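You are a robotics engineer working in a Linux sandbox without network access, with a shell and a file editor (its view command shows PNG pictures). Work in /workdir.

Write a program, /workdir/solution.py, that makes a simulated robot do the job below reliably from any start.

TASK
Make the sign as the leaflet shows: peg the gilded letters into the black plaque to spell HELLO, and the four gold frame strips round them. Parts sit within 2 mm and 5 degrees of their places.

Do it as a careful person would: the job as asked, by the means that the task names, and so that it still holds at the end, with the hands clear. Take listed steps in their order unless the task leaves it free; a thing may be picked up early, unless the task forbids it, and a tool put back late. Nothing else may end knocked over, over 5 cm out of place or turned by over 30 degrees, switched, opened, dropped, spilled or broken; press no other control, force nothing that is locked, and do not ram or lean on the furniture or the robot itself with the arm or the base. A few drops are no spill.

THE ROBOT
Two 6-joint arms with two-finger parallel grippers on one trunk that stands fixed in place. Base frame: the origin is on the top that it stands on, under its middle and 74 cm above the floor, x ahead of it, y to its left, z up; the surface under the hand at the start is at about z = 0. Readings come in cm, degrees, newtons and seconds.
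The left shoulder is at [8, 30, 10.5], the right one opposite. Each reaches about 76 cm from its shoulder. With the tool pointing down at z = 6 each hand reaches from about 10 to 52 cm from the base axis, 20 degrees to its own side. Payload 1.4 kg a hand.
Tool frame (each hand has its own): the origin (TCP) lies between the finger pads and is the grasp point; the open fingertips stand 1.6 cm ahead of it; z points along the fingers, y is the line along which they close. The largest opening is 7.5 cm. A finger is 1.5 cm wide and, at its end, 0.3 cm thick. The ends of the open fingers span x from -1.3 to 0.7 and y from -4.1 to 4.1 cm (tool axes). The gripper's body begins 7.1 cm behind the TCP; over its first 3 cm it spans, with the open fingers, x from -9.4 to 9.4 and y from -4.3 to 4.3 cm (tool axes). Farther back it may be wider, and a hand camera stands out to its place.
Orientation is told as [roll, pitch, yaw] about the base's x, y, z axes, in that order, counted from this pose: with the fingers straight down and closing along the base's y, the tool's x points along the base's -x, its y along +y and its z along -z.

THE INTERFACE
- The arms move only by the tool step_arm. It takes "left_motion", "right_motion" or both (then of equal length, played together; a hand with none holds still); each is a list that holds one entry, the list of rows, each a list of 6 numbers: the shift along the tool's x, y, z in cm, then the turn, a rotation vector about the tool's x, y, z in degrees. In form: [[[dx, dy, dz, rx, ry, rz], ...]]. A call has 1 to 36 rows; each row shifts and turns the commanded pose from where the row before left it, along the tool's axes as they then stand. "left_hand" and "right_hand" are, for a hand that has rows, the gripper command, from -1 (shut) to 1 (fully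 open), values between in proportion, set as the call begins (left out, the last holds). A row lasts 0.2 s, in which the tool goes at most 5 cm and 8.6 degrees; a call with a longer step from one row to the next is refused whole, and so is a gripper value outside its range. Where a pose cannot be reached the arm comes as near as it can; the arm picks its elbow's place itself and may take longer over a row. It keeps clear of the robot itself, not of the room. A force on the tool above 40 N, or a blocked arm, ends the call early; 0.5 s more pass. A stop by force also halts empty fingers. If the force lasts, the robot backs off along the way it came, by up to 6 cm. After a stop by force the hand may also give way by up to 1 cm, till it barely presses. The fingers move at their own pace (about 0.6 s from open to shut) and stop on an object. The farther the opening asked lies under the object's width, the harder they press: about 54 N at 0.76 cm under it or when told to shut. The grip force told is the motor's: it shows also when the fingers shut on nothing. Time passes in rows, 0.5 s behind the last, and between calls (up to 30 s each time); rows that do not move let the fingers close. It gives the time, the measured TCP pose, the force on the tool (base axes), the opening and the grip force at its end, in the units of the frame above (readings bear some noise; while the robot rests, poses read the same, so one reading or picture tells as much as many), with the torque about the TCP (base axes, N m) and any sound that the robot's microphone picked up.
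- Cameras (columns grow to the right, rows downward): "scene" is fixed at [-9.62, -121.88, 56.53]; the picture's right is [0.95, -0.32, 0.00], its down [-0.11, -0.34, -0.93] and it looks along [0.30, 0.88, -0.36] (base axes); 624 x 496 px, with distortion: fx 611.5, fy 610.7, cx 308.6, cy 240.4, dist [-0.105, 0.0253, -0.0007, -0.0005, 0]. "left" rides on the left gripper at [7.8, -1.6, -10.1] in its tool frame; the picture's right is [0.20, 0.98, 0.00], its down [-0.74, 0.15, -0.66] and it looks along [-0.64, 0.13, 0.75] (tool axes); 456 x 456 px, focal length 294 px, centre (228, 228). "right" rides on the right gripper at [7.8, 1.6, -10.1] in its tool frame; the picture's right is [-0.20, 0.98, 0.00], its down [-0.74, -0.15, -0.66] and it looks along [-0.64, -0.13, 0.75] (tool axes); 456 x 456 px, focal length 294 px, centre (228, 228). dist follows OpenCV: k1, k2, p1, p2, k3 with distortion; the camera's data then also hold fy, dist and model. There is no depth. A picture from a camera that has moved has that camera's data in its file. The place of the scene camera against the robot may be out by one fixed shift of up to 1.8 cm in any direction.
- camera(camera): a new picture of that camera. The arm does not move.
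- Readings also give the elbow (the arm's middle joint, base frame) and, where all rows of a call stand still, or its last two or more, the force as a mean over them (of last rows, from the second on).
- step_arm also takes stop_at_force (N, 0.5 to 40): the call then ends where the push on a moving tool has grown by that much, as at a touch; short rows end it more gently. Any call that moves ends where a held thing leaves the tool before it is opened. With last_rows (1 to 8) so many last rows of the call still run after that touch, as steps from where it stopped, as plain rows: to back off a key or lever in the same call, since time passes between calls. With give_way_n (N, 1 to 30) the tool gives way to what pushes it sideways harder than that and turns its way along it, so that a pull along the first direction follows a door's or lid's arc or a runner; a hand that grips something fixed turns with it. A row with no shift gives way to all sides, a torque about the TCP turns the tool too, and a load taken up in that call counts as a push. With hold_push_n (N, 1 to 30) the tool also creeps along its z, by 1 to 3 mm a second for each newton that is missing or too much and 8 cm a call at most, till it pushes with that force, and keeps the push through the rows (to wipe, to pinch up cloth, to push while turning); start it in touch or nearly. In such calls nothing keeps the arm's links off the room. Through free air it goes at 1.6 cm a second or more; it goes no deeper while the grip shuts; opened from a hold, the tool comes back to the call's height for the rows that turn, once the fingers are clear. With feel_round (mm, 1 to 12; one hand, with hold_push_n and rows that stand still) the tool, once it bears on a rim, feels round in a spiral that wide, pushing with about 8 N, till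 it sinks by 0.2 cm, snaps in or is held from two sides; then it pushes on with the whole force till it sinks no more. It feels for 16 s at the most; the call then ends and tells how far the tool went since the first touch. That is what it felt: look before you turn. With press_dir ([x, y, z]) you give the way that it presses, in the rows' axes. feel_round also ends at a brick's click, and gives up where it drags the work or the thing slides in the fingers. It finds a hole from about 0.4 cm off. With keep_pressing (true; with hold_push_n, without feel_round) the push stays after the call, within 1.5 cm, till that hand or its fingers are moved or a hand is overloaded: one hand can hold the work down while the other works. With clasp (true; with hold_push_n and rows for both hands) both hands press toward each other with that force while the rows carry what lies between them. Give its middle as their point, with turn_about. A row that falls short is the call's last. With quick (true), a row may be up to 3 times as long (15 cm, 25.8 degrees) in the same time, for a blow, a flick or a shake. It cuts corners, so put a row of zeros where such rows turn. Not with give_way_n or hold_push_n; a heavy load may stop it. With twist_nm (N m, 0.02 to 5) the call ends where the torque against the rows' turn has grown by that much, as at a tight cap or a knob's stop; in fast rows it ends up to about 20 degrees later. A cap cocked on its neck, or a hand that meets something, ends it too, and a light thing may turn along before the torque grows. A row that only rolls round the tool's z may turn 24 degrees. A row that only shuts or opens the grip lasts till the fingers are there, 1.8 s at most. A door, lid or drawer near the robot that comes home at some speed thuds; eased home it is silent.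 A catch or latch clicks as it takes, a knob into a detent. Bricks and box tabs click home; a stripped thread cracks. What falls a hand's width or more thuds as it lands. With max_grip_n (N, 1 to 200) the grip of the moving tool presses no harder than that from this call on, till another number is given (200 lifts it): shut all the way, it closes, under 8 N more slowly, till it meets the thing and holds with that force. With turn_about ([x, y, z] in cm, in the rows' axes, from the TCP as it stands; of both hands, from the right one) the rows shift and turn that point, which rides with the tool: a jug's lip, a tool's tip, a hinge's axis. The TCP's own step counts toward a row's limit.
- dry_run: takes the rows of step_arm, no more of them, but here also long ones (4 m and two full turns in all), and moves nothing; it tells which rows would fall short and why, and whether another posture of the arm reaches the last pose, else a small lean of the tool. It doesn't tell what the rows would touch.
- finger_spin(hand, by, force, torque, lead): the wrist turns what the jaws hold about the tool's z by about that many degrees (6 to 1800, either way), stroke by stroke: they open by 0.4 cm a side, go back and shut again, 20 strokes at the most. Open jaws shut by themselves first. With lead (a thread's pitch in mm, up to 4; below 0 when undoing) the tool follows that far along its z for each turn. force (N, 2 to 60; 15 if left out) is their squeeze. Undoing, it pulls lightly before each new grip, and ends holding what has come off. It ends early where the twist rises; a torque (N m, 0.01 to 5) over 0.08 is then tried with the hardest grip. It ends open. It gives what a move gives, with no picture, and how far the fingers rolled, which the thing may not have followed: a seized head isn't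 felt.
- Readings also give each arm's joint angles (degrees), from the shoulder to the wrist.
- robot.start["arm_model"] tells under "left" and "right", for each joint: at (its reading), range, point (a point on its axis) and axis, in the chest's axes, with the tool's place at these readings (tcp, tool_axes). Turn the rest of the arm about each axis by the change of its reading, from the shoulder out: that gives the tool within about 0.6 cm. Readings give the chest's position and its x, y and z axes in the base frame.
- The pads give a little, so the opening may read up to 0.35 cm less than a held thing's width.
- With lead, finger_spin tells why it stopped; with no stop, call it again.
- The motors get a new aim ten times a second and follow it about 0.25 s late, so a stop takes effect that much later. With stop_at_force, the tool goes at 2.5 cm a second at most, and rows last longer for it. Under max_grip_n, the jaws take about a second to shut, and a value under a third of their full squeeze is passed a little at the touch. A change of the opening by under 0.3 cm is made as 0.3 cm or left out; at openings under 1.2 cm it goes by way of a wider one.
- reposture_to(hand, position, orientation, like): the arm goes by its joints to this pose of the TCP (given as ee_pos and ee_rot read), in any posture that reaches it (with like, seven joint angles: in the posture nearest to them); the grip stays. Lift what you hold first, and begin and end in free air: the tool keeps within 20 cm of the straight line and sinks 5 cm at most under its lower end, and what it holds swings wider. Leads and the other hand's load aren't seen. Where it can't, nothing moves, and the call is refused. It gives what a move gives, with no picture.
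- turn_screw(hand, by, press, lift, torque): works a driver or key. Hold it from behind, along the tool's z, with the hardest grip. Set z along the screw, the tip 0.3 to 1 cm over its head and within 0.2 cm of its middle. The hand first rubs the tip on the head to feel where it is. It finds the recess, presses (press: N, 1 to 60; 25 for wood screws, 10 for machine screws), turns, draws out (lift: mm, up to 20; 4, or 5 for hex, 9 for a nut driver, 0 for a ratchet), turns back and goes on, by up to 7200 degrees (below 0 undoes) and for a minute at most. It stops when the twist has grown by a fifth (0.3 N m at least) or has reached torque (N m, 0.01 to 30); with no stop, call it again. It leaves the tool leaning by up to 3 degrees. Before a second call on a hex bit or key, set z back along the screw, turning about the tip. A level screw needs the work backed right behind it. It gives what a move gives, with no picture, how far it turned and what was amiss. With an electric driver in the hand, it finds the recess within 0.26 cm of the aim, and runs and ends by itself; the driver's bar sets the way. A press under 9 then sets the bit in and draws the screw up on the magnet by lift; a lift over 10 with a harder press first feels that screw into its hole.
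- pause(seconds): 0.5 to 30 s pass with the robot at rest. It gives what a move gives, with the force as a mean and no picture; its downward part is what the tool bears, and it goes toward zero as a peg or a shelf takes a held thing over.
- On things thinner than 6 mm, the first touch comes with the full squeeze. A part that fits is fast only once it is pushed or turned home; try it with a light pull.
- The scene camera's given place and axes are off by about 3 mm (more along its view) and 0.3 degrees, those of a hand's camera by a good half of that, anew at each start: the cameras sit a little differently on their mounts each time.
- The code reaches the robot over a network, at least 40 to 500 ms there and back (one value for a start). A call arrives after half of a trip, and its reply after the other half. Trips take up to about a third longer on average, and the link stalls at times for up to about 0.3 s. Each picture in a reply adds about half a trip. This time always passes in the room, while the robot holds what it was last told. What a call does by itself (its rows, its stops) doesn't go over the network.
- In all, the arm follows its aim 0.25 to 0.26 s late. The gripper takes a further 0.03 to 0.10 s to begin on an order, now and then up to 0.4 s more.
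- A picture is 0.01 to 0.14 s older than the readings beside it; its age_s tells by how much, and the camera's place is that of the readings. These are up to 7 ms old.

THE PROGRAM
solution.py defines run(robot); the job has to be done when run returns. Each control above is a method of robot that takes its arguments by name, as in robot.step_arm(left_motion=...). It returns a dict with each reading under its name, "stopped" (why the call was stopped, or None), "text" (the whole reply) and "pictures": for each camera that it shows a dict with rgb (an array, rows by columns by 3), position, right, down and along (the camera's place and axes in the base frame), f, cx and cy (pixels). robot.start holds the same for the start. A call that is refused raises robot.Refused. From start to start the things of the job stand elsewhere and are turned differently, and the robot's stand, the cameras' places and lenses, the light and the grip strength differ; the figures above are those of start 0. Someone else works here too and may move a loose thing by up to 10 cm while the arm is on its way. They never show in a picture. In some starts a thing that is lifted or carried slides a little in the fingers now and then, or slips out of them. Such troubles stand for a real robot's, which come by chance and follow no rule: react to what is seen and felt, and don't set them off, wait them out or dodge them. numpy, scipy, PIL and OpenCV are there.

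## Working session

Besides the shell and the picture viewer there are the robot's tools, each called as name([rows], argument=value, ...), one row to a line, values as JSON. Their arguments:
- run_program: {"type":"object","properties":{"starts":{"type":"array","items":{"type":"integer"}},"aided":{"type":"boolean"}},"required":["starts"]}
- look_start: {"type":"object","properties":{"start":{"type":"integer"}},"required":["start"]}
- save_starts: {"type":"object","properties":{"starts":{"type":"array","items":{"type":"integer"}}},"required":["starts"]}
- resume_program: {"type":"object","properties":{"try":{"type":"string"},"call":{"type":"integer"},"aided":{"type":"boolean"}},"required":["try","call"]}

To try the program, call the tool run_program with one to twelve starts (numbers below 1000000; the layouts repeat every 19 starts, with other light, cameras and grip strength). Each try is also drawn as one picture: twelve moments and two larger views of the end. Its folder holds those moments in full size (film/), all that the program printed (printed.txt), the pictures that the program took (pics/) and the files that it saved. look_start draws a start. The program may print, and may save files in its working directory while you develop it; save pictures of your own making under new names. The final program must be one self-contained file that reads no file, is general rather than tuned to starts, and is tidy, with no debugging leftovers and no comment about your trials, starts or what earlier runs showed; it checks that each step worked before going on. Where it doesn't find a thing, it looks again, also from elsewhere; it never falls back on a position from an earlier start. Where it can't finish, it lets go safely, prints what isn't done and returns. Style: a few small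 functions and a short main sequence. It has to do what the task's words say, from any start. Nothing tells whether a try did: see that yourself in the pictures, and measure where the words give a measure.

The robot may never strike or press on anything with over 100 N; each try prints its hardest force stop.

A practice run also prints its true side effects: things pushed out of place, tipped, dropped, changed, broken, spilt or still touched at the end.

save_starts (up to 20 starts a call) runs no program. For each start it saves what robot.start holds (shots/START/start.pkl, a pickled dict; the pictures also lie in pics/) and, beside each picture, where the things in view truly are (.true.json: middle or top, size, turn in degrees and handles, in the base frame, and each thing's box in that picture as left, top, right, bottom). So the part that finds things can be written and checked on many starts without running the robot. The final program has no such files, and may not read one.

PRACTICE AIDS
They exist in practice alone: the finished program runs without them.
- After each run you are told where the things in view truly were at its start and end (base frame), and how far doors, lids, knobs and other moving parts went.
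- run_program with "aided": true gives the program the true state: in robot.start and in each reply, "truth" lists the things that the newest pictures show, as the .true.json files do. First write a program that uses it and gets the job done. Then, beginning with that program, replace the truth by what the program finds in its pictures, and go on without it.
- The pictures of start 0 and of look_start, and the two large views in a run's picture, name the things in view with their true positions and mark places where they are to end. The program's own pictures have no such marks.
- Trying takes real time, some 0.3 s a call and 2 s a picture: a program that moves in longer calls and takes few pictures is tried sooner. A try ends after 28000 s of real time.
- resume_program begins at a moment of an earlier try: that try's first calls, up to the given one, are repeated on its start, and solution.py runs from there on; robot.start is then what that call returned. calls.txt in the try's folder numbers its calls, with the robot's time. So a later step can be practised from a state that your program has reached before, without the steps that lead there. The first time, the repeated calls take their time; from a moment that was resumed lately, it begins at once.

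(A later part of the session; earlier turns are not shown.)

View /workdir/v/g0.png

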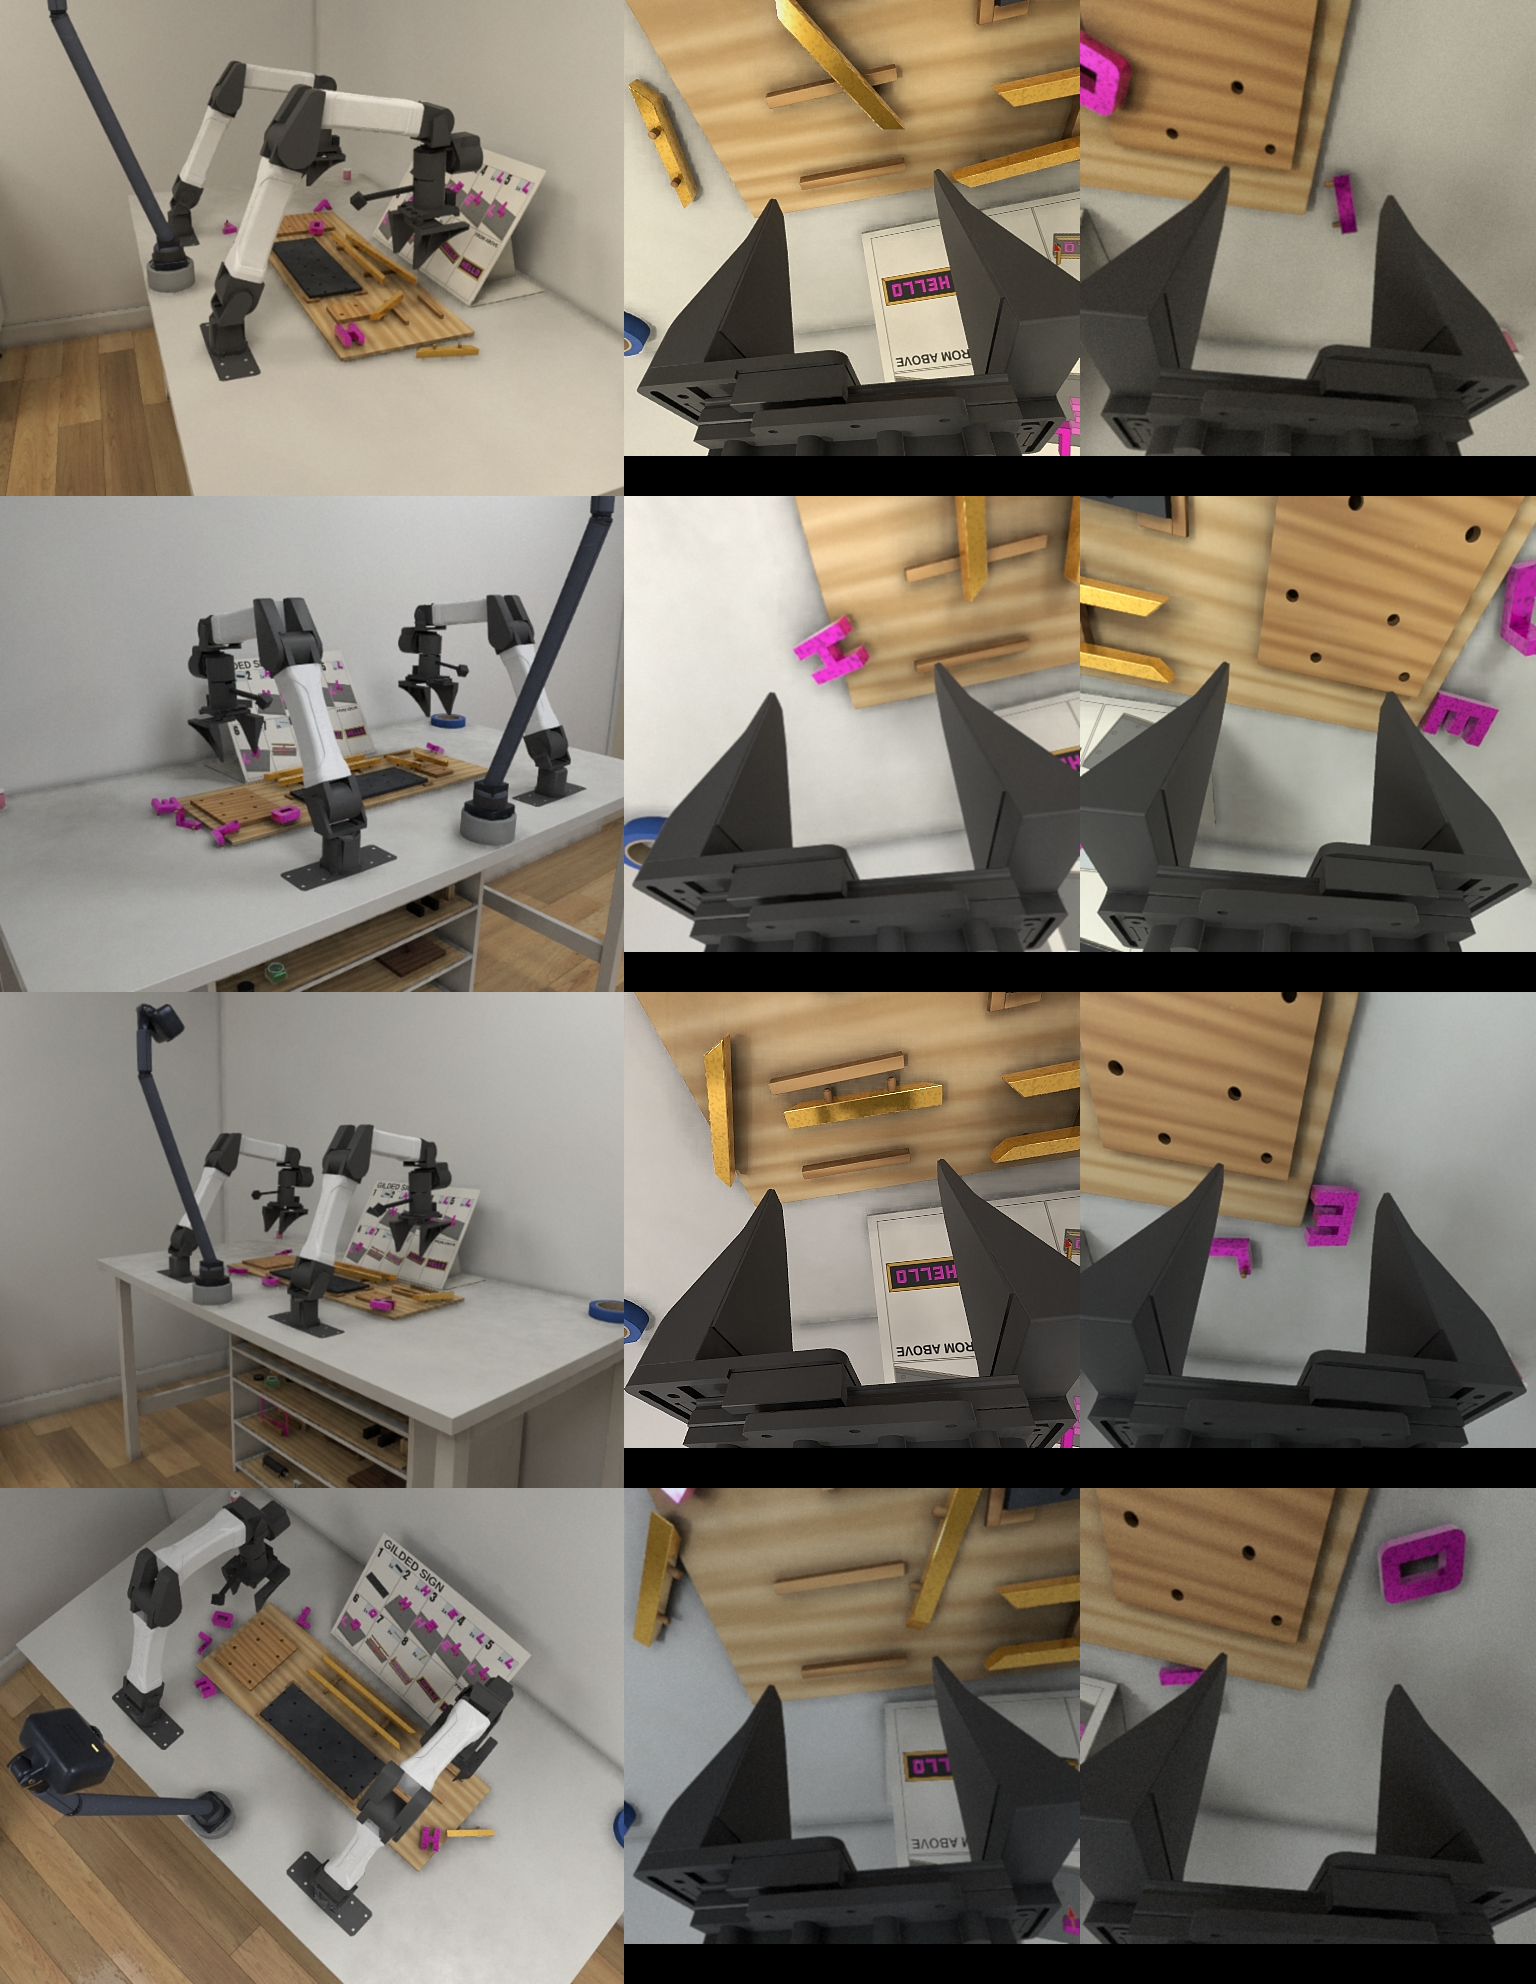

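View /workdir/v/g4.png

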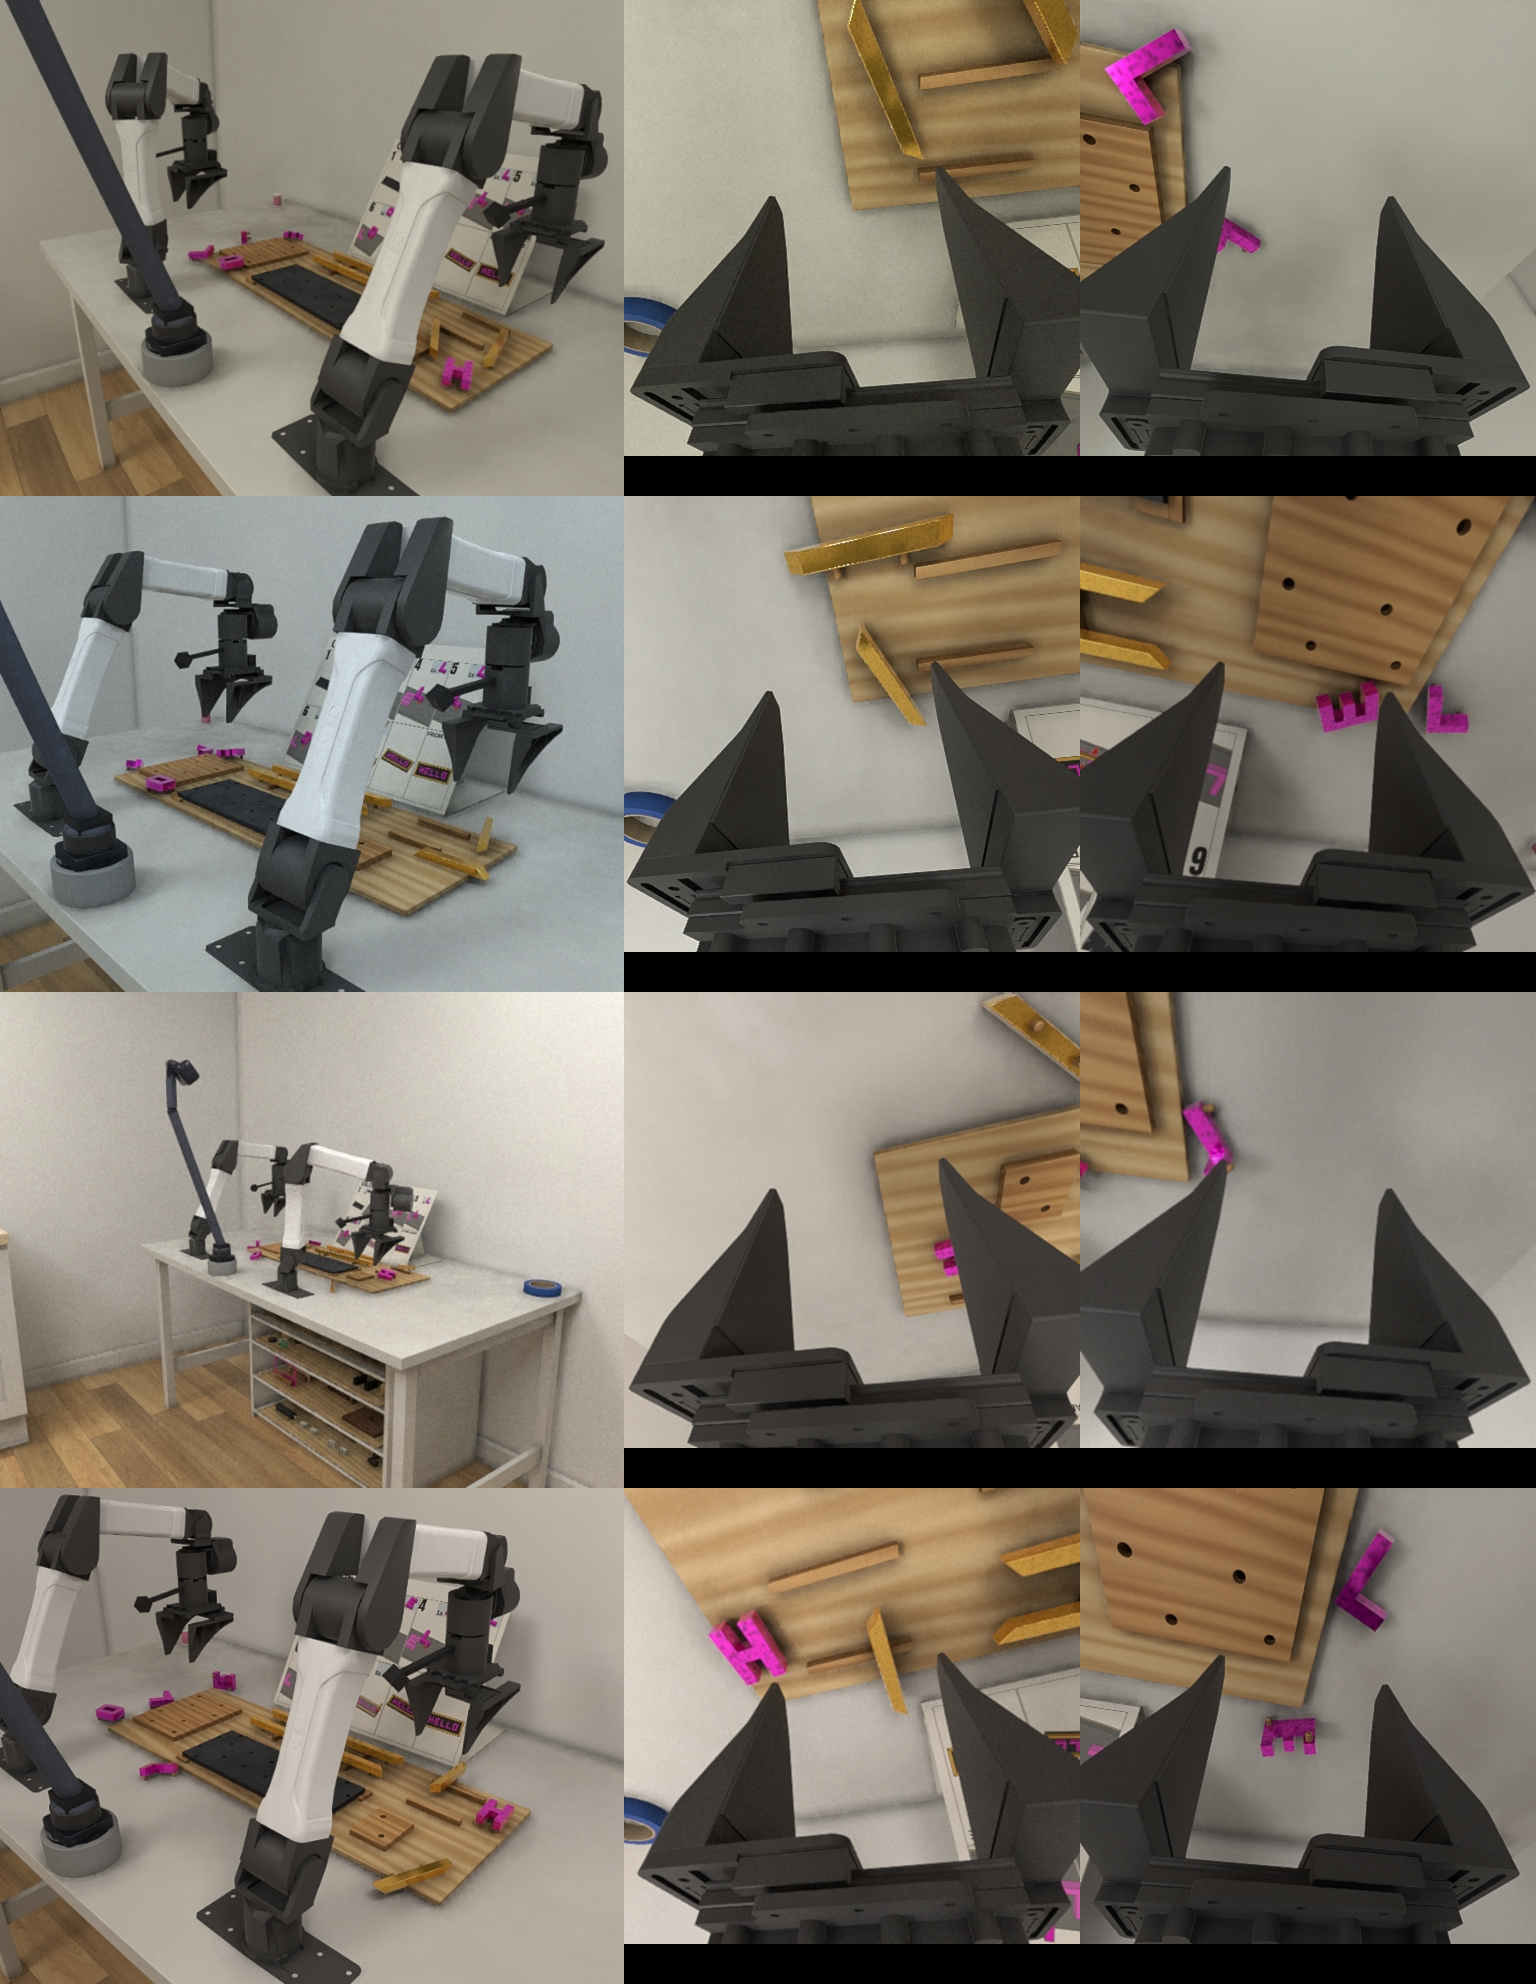

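look_start(start=3)

```text
t: 0.0
left_ee_pos: [39.99, 29.66, 13.12]
left_ee_rot: [-0.5, -0.5, 0.5]
left_force: [-0.4, 0.3, 0.0]
left_moment: [0.02, -0.01, 0.01]
left_grip_width: 7.49
left_grasp_force: 0.2
left_joint angles: [0.2, 24.8, 0.0, 72.7, 81.9, 89.5, 0.7]
left_elbow: [19.11, 29.91, 34.52]
right_ee_pos: [39.93, -29.71, 13.08]
right_ee_rot: [0.5, -0.4, -0.5]
right_force: [-0.5, 0.8, -1.0]
right_moment: [-0.06, 0.01, 0.02]
right_grip_width: 7.49
right_grasp_force: 0.1
right_joint angles: [0.2, 24.8, 0.0, 72.9, 81.9, 89.5, 0.7]
right_elbow: [19.09, -29.99, 34.5]
chest position: [0.0, 0.0, 10.49]
chest axes: [[1.0, 0.0, 0.0], [0.0, 1.0, 0.0], [0.0, 0.0, 1.0]]
pictures: runs/002_start3/pics/000_scene.png, runs/002_start3/pics/000_right.png, runs/002_start3/pics/000_left.png
```

```bash
cd /workdir; python3 -c "
from PIL import Image
im=Image.open('shots/3/pics/000_scene.png').crop((170,110,550,490)).resize((1520,1520),Image.LANCZOS); im.save('v/a.png')
"
```

```text
(no output)
```

View /workdir/runs/002_start3/pics/000_scene.png

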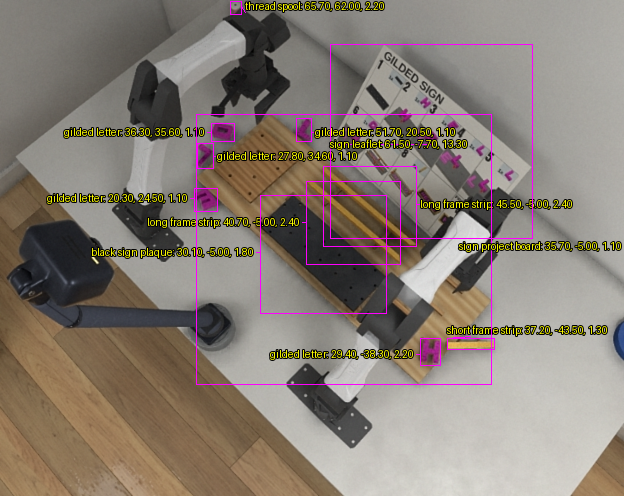

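View /workdir/v/a.png

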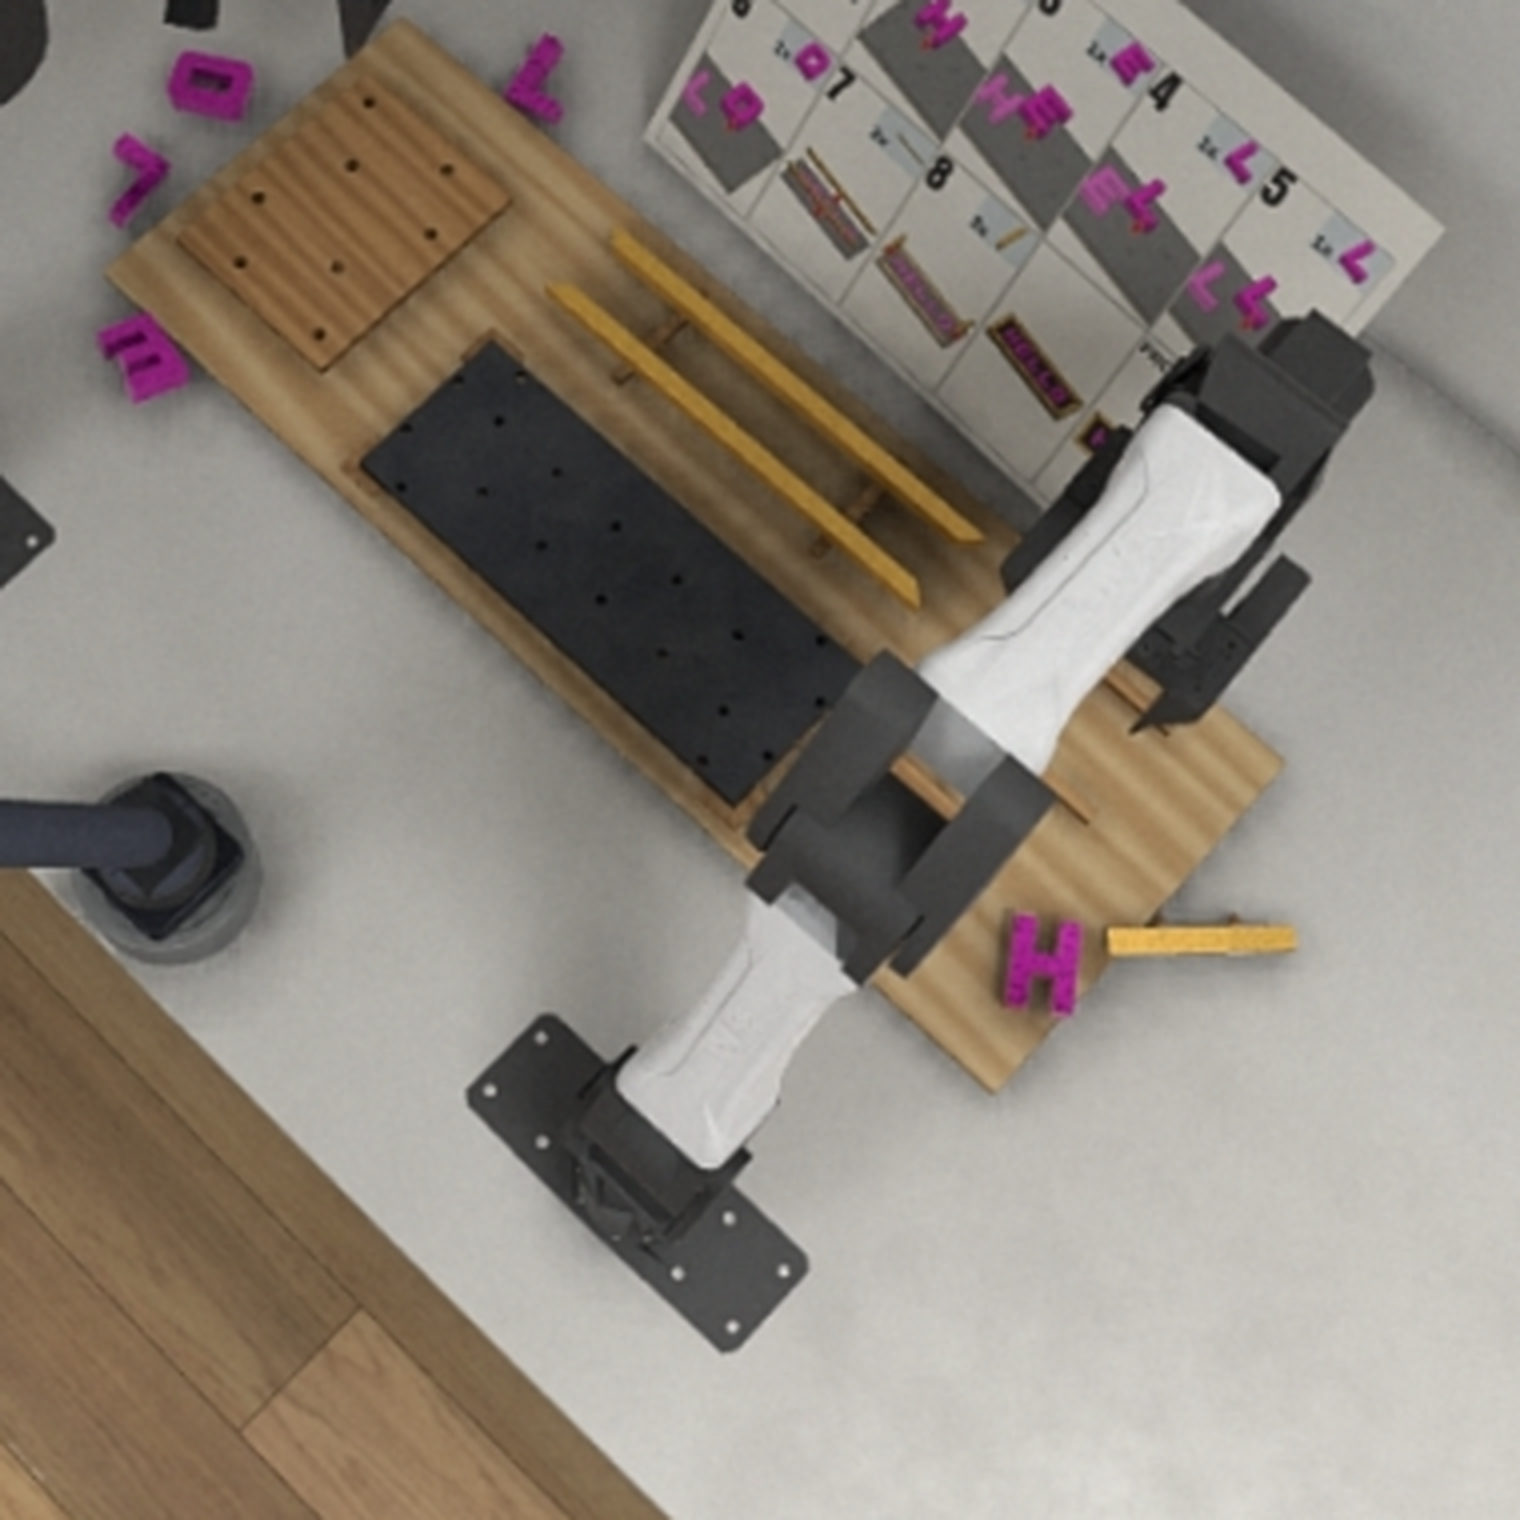

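```bash
cd /workdir; which gcc g++ cc clang; python3 --version; python3 -c "import numba" ; python3 -c "import matplotlib"; python3 -c "import torch"; python3 -c "import sklearn"; python3 -c "import skimage"; df -h . | tail -1
cat > solution.py <<'E'
import numpy as np, time, pickle, sys, os
def show(tag, r):
    print(tag, {k:v for k,v in r.items() if k not in('text','pictures','truth','arm_model') and not k.startswith('chest') and not k.startswith('left')}, list(r.get('pictures',{})))
def run(robot):
    print([a for a in dir(robot) if not a.startswith('_')], os.cpu_count(), os.getcwd())
    show('start', robot.start)
    t=time.time()
    r=robot.step_arm(right_motion=[[[0,0,0,0,0,0]]]); print(r['text']); show('zero',r); print(time.time()-t)
    for i in range(3):
        t=time.time(); r=robot.step_arm(right_motion=[[[0,0,0,0,0,0]]*3]); show('zero',r); print(time.time()-t)
    for i in range(4):
        t=time.time(); r=robot.step_arm(right_motion=[[[0.1,0,0,0,0,0]]]); show('x0.1',r); print(time.time()-t)
    t=time.time(); r=robot.step_arm(right_motion=[[[2,0,0,0,0,0]]*5]); show('x10',r); print(time.time()-t)
    t=time.time(); r=robot.pause(seconds=2); show('pause',r); print(time.time()-t); print(r['text'])
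    t=time.time(); r=robot.camera(camera='right'); show('cam',r); print(time.time()-t); print(r['text'])
    t=time.time(); r=robot.dry_run(right_motion=[[[0,0,-20,0,0,0]]]); show('dry',r); print(time.time()-t); print(r['text'])
    t=time.time(); r=robot.reposture_to(hand='right',position=[30,-10,12],orientation=[0,0,0]); show('rep',r); print(time.time()-t); print(r['text'])
    t=time.time(); r=robot.camera(camera='right'); show('cam',r); print(time.time()-t)
    t=time.time(); r=robot.camera(camera='scene'); show('cam',r); print(time.time()-t)
E
```

```text
Python 3.13.15
/dev/vda        252G  1.4G   80G   2% /which: no gcc in (/usr/local/sbin:/usr/local/bin:/usr/sbin:/usr/bin:/sbin:/bin)
which: no g++ in (/usr/local/sbin:/usr/local/bin:/usr/sbin:/usr/bin:/sbin:/bin)
which: no cc in (/usr/local/sbin:/usr/local/bin:/usr/sbin:/usr/bin:/sbin:/bin)
which: no clang in (/usr/local/sbin:/usr/local/bin:/usr/sbin:/usr/bin:/sbin:/bin)
Traceback (most recent call last):
  File "<string>", line 1, in <module>
    import numba
ModuleNotFoundError: No module named 'numba'
Traceback (most recent call last):
  File "<string>", line 1, in <module>
    import matplotlib
ModuleNotFoundError: No module named 'matplotlib'
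Traceback (most recent call last):
  File "<string>", line 1, in <module>
    import torch
ModuleNotFoundError: No module named 'torch'
Traceback (most recent call last):
  File "<string>", line 1, in <module>
    import sklearn
ModuleNotFoundError: No module named 'sklearn'
Traceback (most recent call last):
  File "<string>", line 1, in <module>
    import skimage
ModuleNotFoundError: No module named 'skimage'
```

run_program(starts=[3])

```text
start 3: the program ran to its end; ended at 15 s after 15 calls; force stops 0; side effects: none; picture: runs/003_start3/film.png
truly, at the start (base frame, cm): gilded letter middle [29.4, -38.3, 2.2], turned 124.0 degrees; gilded letter middle [20.3, 24.5, 1.1], turned 165.0 degrees; gilded letter middle [51.7, 20.5, 1.1], turned -80.0 degrees; gilded letter middle [27.8, 34.6, 1.1], turned 101.0 degrees; gilded letter middle [36.3, 35.6, 1.1], turned -151.0 degrees; long frame strip middle [40.7, -5.0, 2.4], turned -90.0 degrees; long frame strip middle [45.5, -5.0, 2.4], turned 90.0 degrees; short frame strip middle [37.2, -43.5, 1.3], turned 136.0 degrees; short frame strip middle [37.6, -23.9, 1.7], turned 161.0 degrees; black sign plaque middle [30.1, -5.0, 1.8], turned -90.0 degrees; sign project board middle [35.7, -5.0, 1.1], turned -90.0 degrees; sign leaflet middle [61.5, -7.7, 13.3], turned -93.0 degrees; thread spool middle [65.7, 62.0, 2.2], turned 90.0 degrees
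truly, at the end (base frame, cm): gilded letter middle [29.4, -38.3, 2.2], turned 124.0 degrees; gilded letter middle [20.3, 24.5, 1.1], turned 165.0 degrees; gilded letter middle [51.7, 20.5, 1.1], turned -80.0 degrees; gilded letter middle [27.8, 34.6, 1.1], turned 101.0 degrees; gilded letter middle [36.3, 35.6, 1.1], turned -151.0 degrees; long frame strip middle [40.7, -5.0, 2.4], turned -90.0 degrees; long frame strip middle [45.5, -5.0, 2.4], turned 90.0 degrees; short frame strip middle [37.2, -43.5, 1.3], turned 136.0 degrees; short frame strip middle [37.6, -23.9, 1.7], turned 161.0 degrees; black sign plaque middle [30.1, -5.0, 1.8], turned -90.0 degrees; sign project board middle [35.7, -5.0, 1.1], turned -90.0 degrees; sign leaflet middle [61.5, -7.7, 13.3], turned -93.0 degrees; thread spool middle [65.7, 62.0, 2.2], turned 90.0 degrees
: [-0.02, 0.02, 0.07], 'right_grip_width': 7.49, 'right_grasp_force': 0.1, 'right_joint angles': [0.4, 1.6, 0.0, 102.1, 76.2, 89.5, 0.6], 'right_elbow': [8.68, -30.0, 36.89]} []
1.5934815406799316
t: 12.5
left_ee_pos: [39.99, 29.65, 13.12]
left_ee_rot: [-0.5, -0.5, 0.5]
left_force: [-0.6, 0.2, 0.1]
left_mean force: [0.0, -0.23, 0.0]
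left_moment: [0.01, 0.01, -0.03]
left_grip_width: 7.49
left_grasp_force: 0.0
left_joint angles: [0.2, 24.8, 0.0, 72.7, 81.9, 89.5, 0.7]
left_elbow: [19.11, 29.91, 34.52]
right_ee_pos: [29.56, -29.65, 12.87]
right_ee_rot: [0.5, 0.0, -0.2]
right_force: [2.8, 0.4, 1.2]
right_mean force: [3.49, -0.39, 1.4]
right_moment: [-0.02, 0.02, 0.07]
right_grip_width: 7.49
right_grasp_force: 0.1
right_joint angles: [0.4, 1.6, 0.0, 102.1, 76.2, 89.5, 0.6]
right_elbow: [8.68, -30.0, 36.89]
chest position: [0.0, 0.0, 10.49]
chest axes: [[1.0, 0.0, 0.0], [0.0, 1.0, 0.0], [0.0, 0.0, 1.0]]
cam {'stopped': None, 'taken': ''} ['right']
0.8551995754241943
taken
dry {'stopped': None, 'right hand would fall short': 'row 1 (row 1: joint 4 at its end (1 is at the shoulder); short by 15.0 cm and 0.0 degrees; no clear posture reaches the last pose from here)'} []
0.2380380630493164
right hand would fall short: row 1 (row 1: joint 4 at its end (1 is at the shoulder); short by 15.0 cm and 0.0 degrees; no clear posture reaches the last pose from here)
rep {'stopped': None, 't': 14.2, 'right_ee_pos': [30.03, -10.09, 11.97], 'right_ee_rot': [0.7, -0.1, 1.9], 'right_force': [-3.3, -1.9, -2.2], 'right_moment': [0.01, -0.06, 0.05], 'right_grip_width': 7.49, 'right_grasp_force': 0.0, 'right_joint angles': [35.0, 16.2, 0.0, 87.2, 76.1, 89.5, 33.0], 'right_elbow': [13.69, -24.61, 35.9]} []
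0.8743197917938232
t: 14.2
left_ee_pos: [39.99, 29.68, 13.12]
left_ee_rot: [-0.5, -0.5, 0.5]
left_force: [0.2, -0.6, -0.6]
left_moment: [0.02, 0.01, 0.0]
left_grip_width: 7.49
left_grasp_force: 0.0
left_joint angles: [0.2, 24.8, 0.0, 72.7, 81.9, 89.5, 0.7]
left_elbow: [19.1, 29.98, 34.51]
right_ee_pos: [30.03, -10.09, 11.97]
right_ee_rot: [0.7, -0.1, 1.9]
right_force: [-3.3, -1.9, -2.2]
right_moment: [0.01, -0.06, 0.05]
right_grip_width: 7.49
right_grasp_force: 0.0
right_joint angles: [35.0, 16.2, 0.0, 87.2, 76.1, 89.5, 33.0]
right_elbow: [13.69, -24.61, 35.9]
chest position: [0.0, 0.0, 10.49]
chest axes: [[1.0, 0.0, 0.0], [0.0, 1.0, 0.0], [0.0, 0.0, 1.0]]
cam {'stopped': None, 'taken': ''} ['right']
0.4697611331939697
cam {'stopped': None, 'taken': ''} ['scene']
0.7317306995391846
```

save_starts(starts=[19,22,1000])

```text
shots/19: start.pkl, pics/000_scene.true.json, pics/000_right.true.json, pics/000_left.true.json
shots/22: start.pkl, pics/000_scene.true.json, pics/000_right.true.json, pics/000_left.true.json
shots/1000: start.pkl, pics/000_scene.true.json, pics/000_right.true.json, pics/000_left.true.json
```

```bash
cd /workdir; ls runs/003_start3 runs/003_start3/pics; cut -c1-420 runs/003_start3/printed.txt | head -60; cat runs/003_start3/calls.txt | cut -c1-200; python3 -c "
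import json
for s in (19,22,1000):
    print('--- start',s, json.load(open(f'shots/{s}/pics/000_scene.json'))['position'])
    d=json.load(open(f'shots/{s}/pics/000_scene.true.json'))
    for t in d['things'][:9]:
        print('  ',t['name'],t['centre'],t['yaw'],t['tilt'])
"
```

```text
runs/003_start3:
calls.txt
film
film.png
pics
printed.txt
solution.py

runs/003_start3/pics:
000_left.json
000_left.png
000_right.json
000_right.png
000_scene.json
000_scene.png
013_right.json
013_right.png
016_right.json
016_right.png
017_scene.json
017_scene.png
['Refused', 'start'] 2 /workdir/runs/003_start3
start {'stopped': None, 't': 0.0, 'right_ee_pos': [39.93, -29.71, 13.08], 'right_ee_rot': [0.5, -0.4, -0.5], 'right_force': [-0.5, 0.8, -1.0], 'right_moment': [-0.06, 0.01, 0.02], 'right_grip_width': 7.49, 'right_grasp_force': 0.1, 'right_joint angles': [0.2, 24.8, 0.0, 72.9, 81.9, 89.5, 0.7], 'right_elbow': [19.09, -29.99, 34.5]} ['scene', 'right', 'left']
t: 0.8
left_ee_pos: [39.99, 29.65, 13.12]
left_ee_rot: [-0.5, -0.5, 0.5]
left_force: [0.0, -0.5, -0.5]
left_mean force: [0.34, -0.41, -0.01]
left_moment: [0.01, -0.01, -0.03]
left_grip_width: 7.49
left_grasp_force: 0.0
left_joint angles: [0.2, 24.8, 0.0, 72.7, 81.9, 89.5, 0.7]
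left_elbow: [19.11, 29.91, 34.52]
right_ee_pos: [39.93, -29.71, 13.08]
right_ee_rot: [0.5, -0.4, -0.5]
right_force: [1.2, 0.7, 0.1]
right_mean force: [0.12, 0.02, 0.28]
right_moment: [0.02, 0.0, 0.01]
right_grip_width: 7.49
right_grasp_force: 0.0
right_joint angles: [0.2, 24.8, 0.0, 72.9, 81.9, 89.5, 0.7]
right_elbow: [19.09, -29.99, 34.5]
right joints allow a turn about the tool's z of: [120.0, -120.0]
chest position: [0.0, 0.0, 10.49]
chest axes: [[1.0, 0.0, 0.0], [0.0, 1.0, 0.0], [0.0, 0.0, 1.0]]
zero {'stopped': None, 't': 0.8, 'right_ee_pos': [39.93, -29.71, 13.08], 'right_ee_rot': [0.5, -0.4, -0.5], 'right_force': [1.2, 0.7, 0.1], 'right_mean force': [0.12, 0.02, 0.28], 'right_moment': [0.02, 0.0, 0.01], 'right_grip_width': 7.49, 'right_grasp_force': 0.0, 'right_joint angles': [0.2, 24.8, 0.0, 72.9, 81.9, 89.5, 0.7], 'right_elbow': [19.09, -29.99, 34.5], "right joints allow a turn about the tool's z of": [
0.6270887851715088
zero {'stopped': None, 't': 2.1, 'right_ee_pos': [39.93, -29.71, 13.08], 'right_ee_rot': [0.5, -0.4, -0.5], 'right_force': [0.3, -0.5, 1.0], 'right_mean force': [0.41, -0.02, -0.06], 'right_moment': [-0.02, -0.04, 0.04], 'right_grip_width': 7.49, 'right_grasp_force': 0.1, 'right_joint angles': [0.2, 24.8, 0.0, 72.9, 81.9, 89.5, 0.7], 'right_elbow': [19.09, -29.99, 34.5], "right joints allow a turn about the tool's z 
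0.8828315734863281
zero {'stopped': None, 't': 3.4, 'right_ee_pos': [39.93, -29.71, 13.08], 'right_ee_rot': [0.5, -0.4, -0.5], 'right_force': [0.1, -0.2, 0.1], 'right_mean force': [0.45, 0.05, 0.18], 'right_moment': [-0.01, -0.01, -0.02], 'right_grip_width': 7.49, 'right_grasp_force': 0.0, 'right_joint angles': [0.2, 24.8, 0.0, 72.9, 81.9, 89.5, 0.7], 'right_elbow': [19.09, -29.99, 34.5], "right joints allow a turn about the tool's z o
0.8249683380126953
zero {'stopped': None, 't': 4.6, 'right_ee_pos': [39.93, -29.71, 13.08], 'right_ee_rot': [0.5, -0.4, -0.5], 'right_force': [0.5, 0.1, -0.1], 'right_mean force': [0.33, -0.07, 0.26], 'right_moment': [0.01, 0.05, -0.01], 'right_grip_width': 7.49, 'right_grasp_force': 0.0, 'right_joint angles': [0.2, 24.8, 0.0, 72.9, 81.9, 89.5, 0.7], 'right_elbow': [19.09, -29.99, 34.5], "right joints allow a turn about the tool's z of
0.8423454761505127
x0.1 {'stopped': None, 't': 5.5, 'right_ee_pos': [39.8, -29.68, 12.98], 'right_ee_rot': [0.5, -0.2, -0.5], 'right_force': [5.5, 0.4, 2.3], 'right_moment': [0.02, 0.01, 0.01], 'right_grip_width': 7.49, 'right_grasp_force': 0.0, 'right_joint angles': [0.2, 24.7, 0.0, 73.3, 81.9, 89.5, 0.7], 'right_elbow': [19.02, -30.01, 34.49], "right joints allow a turn about the tool's z of": [120.0, -120.0]} []
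0.5865161418914795
x0.1 {'stopped': None, 't': 6.4, 'right_ee_pos': [39.61, -29.7, 12.99], 'right_ee_rot': [0.5, 0.0, -0.5], 'right_force': [5.3, -0.7, 2.1], 'right_moment': [0.0, 0.07, 0.01], 'right_grip_width': 7.49, 'right_grasp_force': 0.1, 'right_joint angles': [0.2, 24.4, 0.0, 73.7, 81.8, 89.5, 0.7], 'right_elbow': [18.89, -30.02, 34.5], "right joints allow a turn about the tool's z of": [120.0, -120.0]} []
0.8683335781097412
x0.1 {'stopped': None, 't': 7.2, 'right_ee_pos': [39.55, -29.68, 13.0], 'right_ee_rot': [0.5, 0.0, -0.5], 'right_force': [5.9, -0.5, 1.7], 'right_moment': [-0.03, 0.09, 0.01], 'right_grip_width': 7.49, 'right_grasp_force': 0.1, 'right_joint angles': [0.2, 24.3, 0.0, 73.9, 81.8, 89.5, 0.7], 'right_elbow': [18.89, -29.99, 34.6], "right joints allow a turn about the tool's z of": [120.0, -120.0]} []
0.6196005344390869
x0.1 {'stopped': None, 't': 8.1, 'right_ee_pos': [39.43, -29.69, 12.89], 'right_ee_rot': [0.5, 0.2, -0.5], 'right_force': [5.2, -0.5, 0.7], 'right_moment': [0.0, 0.05, 0.0], 'right_grip_width': 7.49, 'right_grasp_force': 0.1, 'right_joint angles': [0.2, 24.1, 0.0, 74.4, 81.7, 89.5, 0.7], 'right_elbow': [18.79, -30.01, 34.59], "right joints allow a turn about the tool's z of": [120.0, -120.0]} []
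0.6370096206665039
x10 {'stopped': None, 't': 9.8, 'right_ee_pos': [29.44, -29.66, 12.89], 'right_ee_rot': [0.5, 0.4, -0.2], 'right_force': [2.9, -0.2, 1.2], 'right_moment': [0.01, 0.03, 0.02], 'right_grip_width': 7.49, 'right_grasp_force': 0.1, 'right_joint angles': [0.4, 1.7, 0.0, 102.0, 76.7, 89.5, 0.6], 'right_elbow': [8.81, -30.0, 36.9], "right joints allow a turn about the tool's z of": [120.0, -120.0]} []
1.1224613189697266
pause {'stopped': None, 't': 12.5, 'right_ee_pos': [29.56, -29.65, 12.87], 'right_ee_rot': [0.5, 0.0, -0.2], 'right_force': [2.8, 0.4, 1.2], 'right_mean force': [3.49, -0.39, 1.4], 'right_moment': [-0.02, 0.02, 0.07], 'right_grip_width': 7.49, 'right_grasp_force': 0.1, 'right_joint angles': [0.4, 1.6, 0.0, 102.1, 76.2, 89.5, 0.6], 'right_elbow': [8.68, -30.0, 36.89]} []
1.5934815406799316
t: 12.5
left_ee_pos: [39.99, 29.65, 13.12]
left_ee_rot: [-0.5, -0.5, 0.5]
left_force: [-0.6, 0.2, 0.1]
left_mean force: [0.0, -0.23, 0.0]
left_moment: [0.01, 0.01, -0.03]
left_grip_width: 7.49
left_grasp_force: 0.0
left_joint angles: [0.2, 24.8, 0.0, 72.7, 81.9, 89.5, 0.7]
left_elbow: [19.11, 29.91, 34.52]
right_ee_pos: [29.56, -29.65, 12.87]
right_ee_rot: [0.5, 0.0, -0.2]
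right_force: [2.8, 0.4, 1.2]
right_mean force: [3.49, -0.39, 1.4]
right_moment: [-0.02, 0.02, 0.07]
right_grip_width: 7.49
1 0.8 s step_arm
2 2.1 s step_arm
3 3.4 s step_arm
4 4.6 s step_arm
5 5.5 s step_arm
6 6.4 s step_arm
7 7.2 s step_arm
8 8.1 s step_arm
9 9.8 s step_arm
10 12.5 s pause
11 12.7 s camera
12 12.9 s dry_run
13 14.2 s reposture_to
14 14.3 s camera
15 14.6 s camera
--- start 19 [-53.82, 90.61, 46.8]
   gilded letter [26.0, -36.7, 2.2] 0.0 0
   gilded letter [17.7, 28.0, 1.1] -165.0 180
   gilded letter [47.0, 34.0, 0.8] 21.0 90
   gilded letter [38.5, 15.5, 2.4] -23.0 4
   long frame strip [40.7, -5.0, 2.4] -90.0 0
   long frame strip [45.3, -7.5, 2.4] -83.0 0
   short frame strip [40.6, -44.7, 1.1] 166.0 180
   short frame strip [37.0, -29.4, 2.3] -147.0 4
   black sign plaque [30.1, -5.0, 1.8] -90.0 0
--- start 22 [-8.29, 75.43, 40.51]
   gilded letter [29.4, -38.3, 2.2] 124.0 0
   gilded letter [20.3, 24.5, 1.1] 165.0 15
   gilded letter [51.7, 20.5, 1.1] -80.0 17
   gilded letter [27.8, 34.6, 1.1] 101.0 17
   gilded letter [36.3, 35.6, 1.1] -151.0 0
   long frame strip [40.7, -5.0, 2.4] -90.0 0
   long frame strip [45.5, -5.0, 2.4] 90.0 0
   short frame strip [37.2, -43.5, 1.3] 136.0 97
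   short frame strip [37.6, -23.9, 1.7] 161.0 90
--- start 1000 [-49.38, -145.29, 55.27]
   gilded letter [32.0, -31.5, 2.2] -158.0 0
   gilded letter [22.7, 25.2, 1.7] -120.0 16
   gilded letter [25.8, 42.8, 1.8] -51.0 90
   gilded letter [17.5, 12.9, 1.8] -13.0 90
   gilded letter [30.7, 24.0, 2.4] -90.0 0
   long frame strip [40.7, 0.0, 2.4] -90.0 0
   long frame strip [45.5, 0.0, 2.4] 90.0 0
   short frame strip [47.9, -35.6, 1.7] -109.0 90
   short frame strip [40.5, -30.4, 1.7] 101.0 90
```

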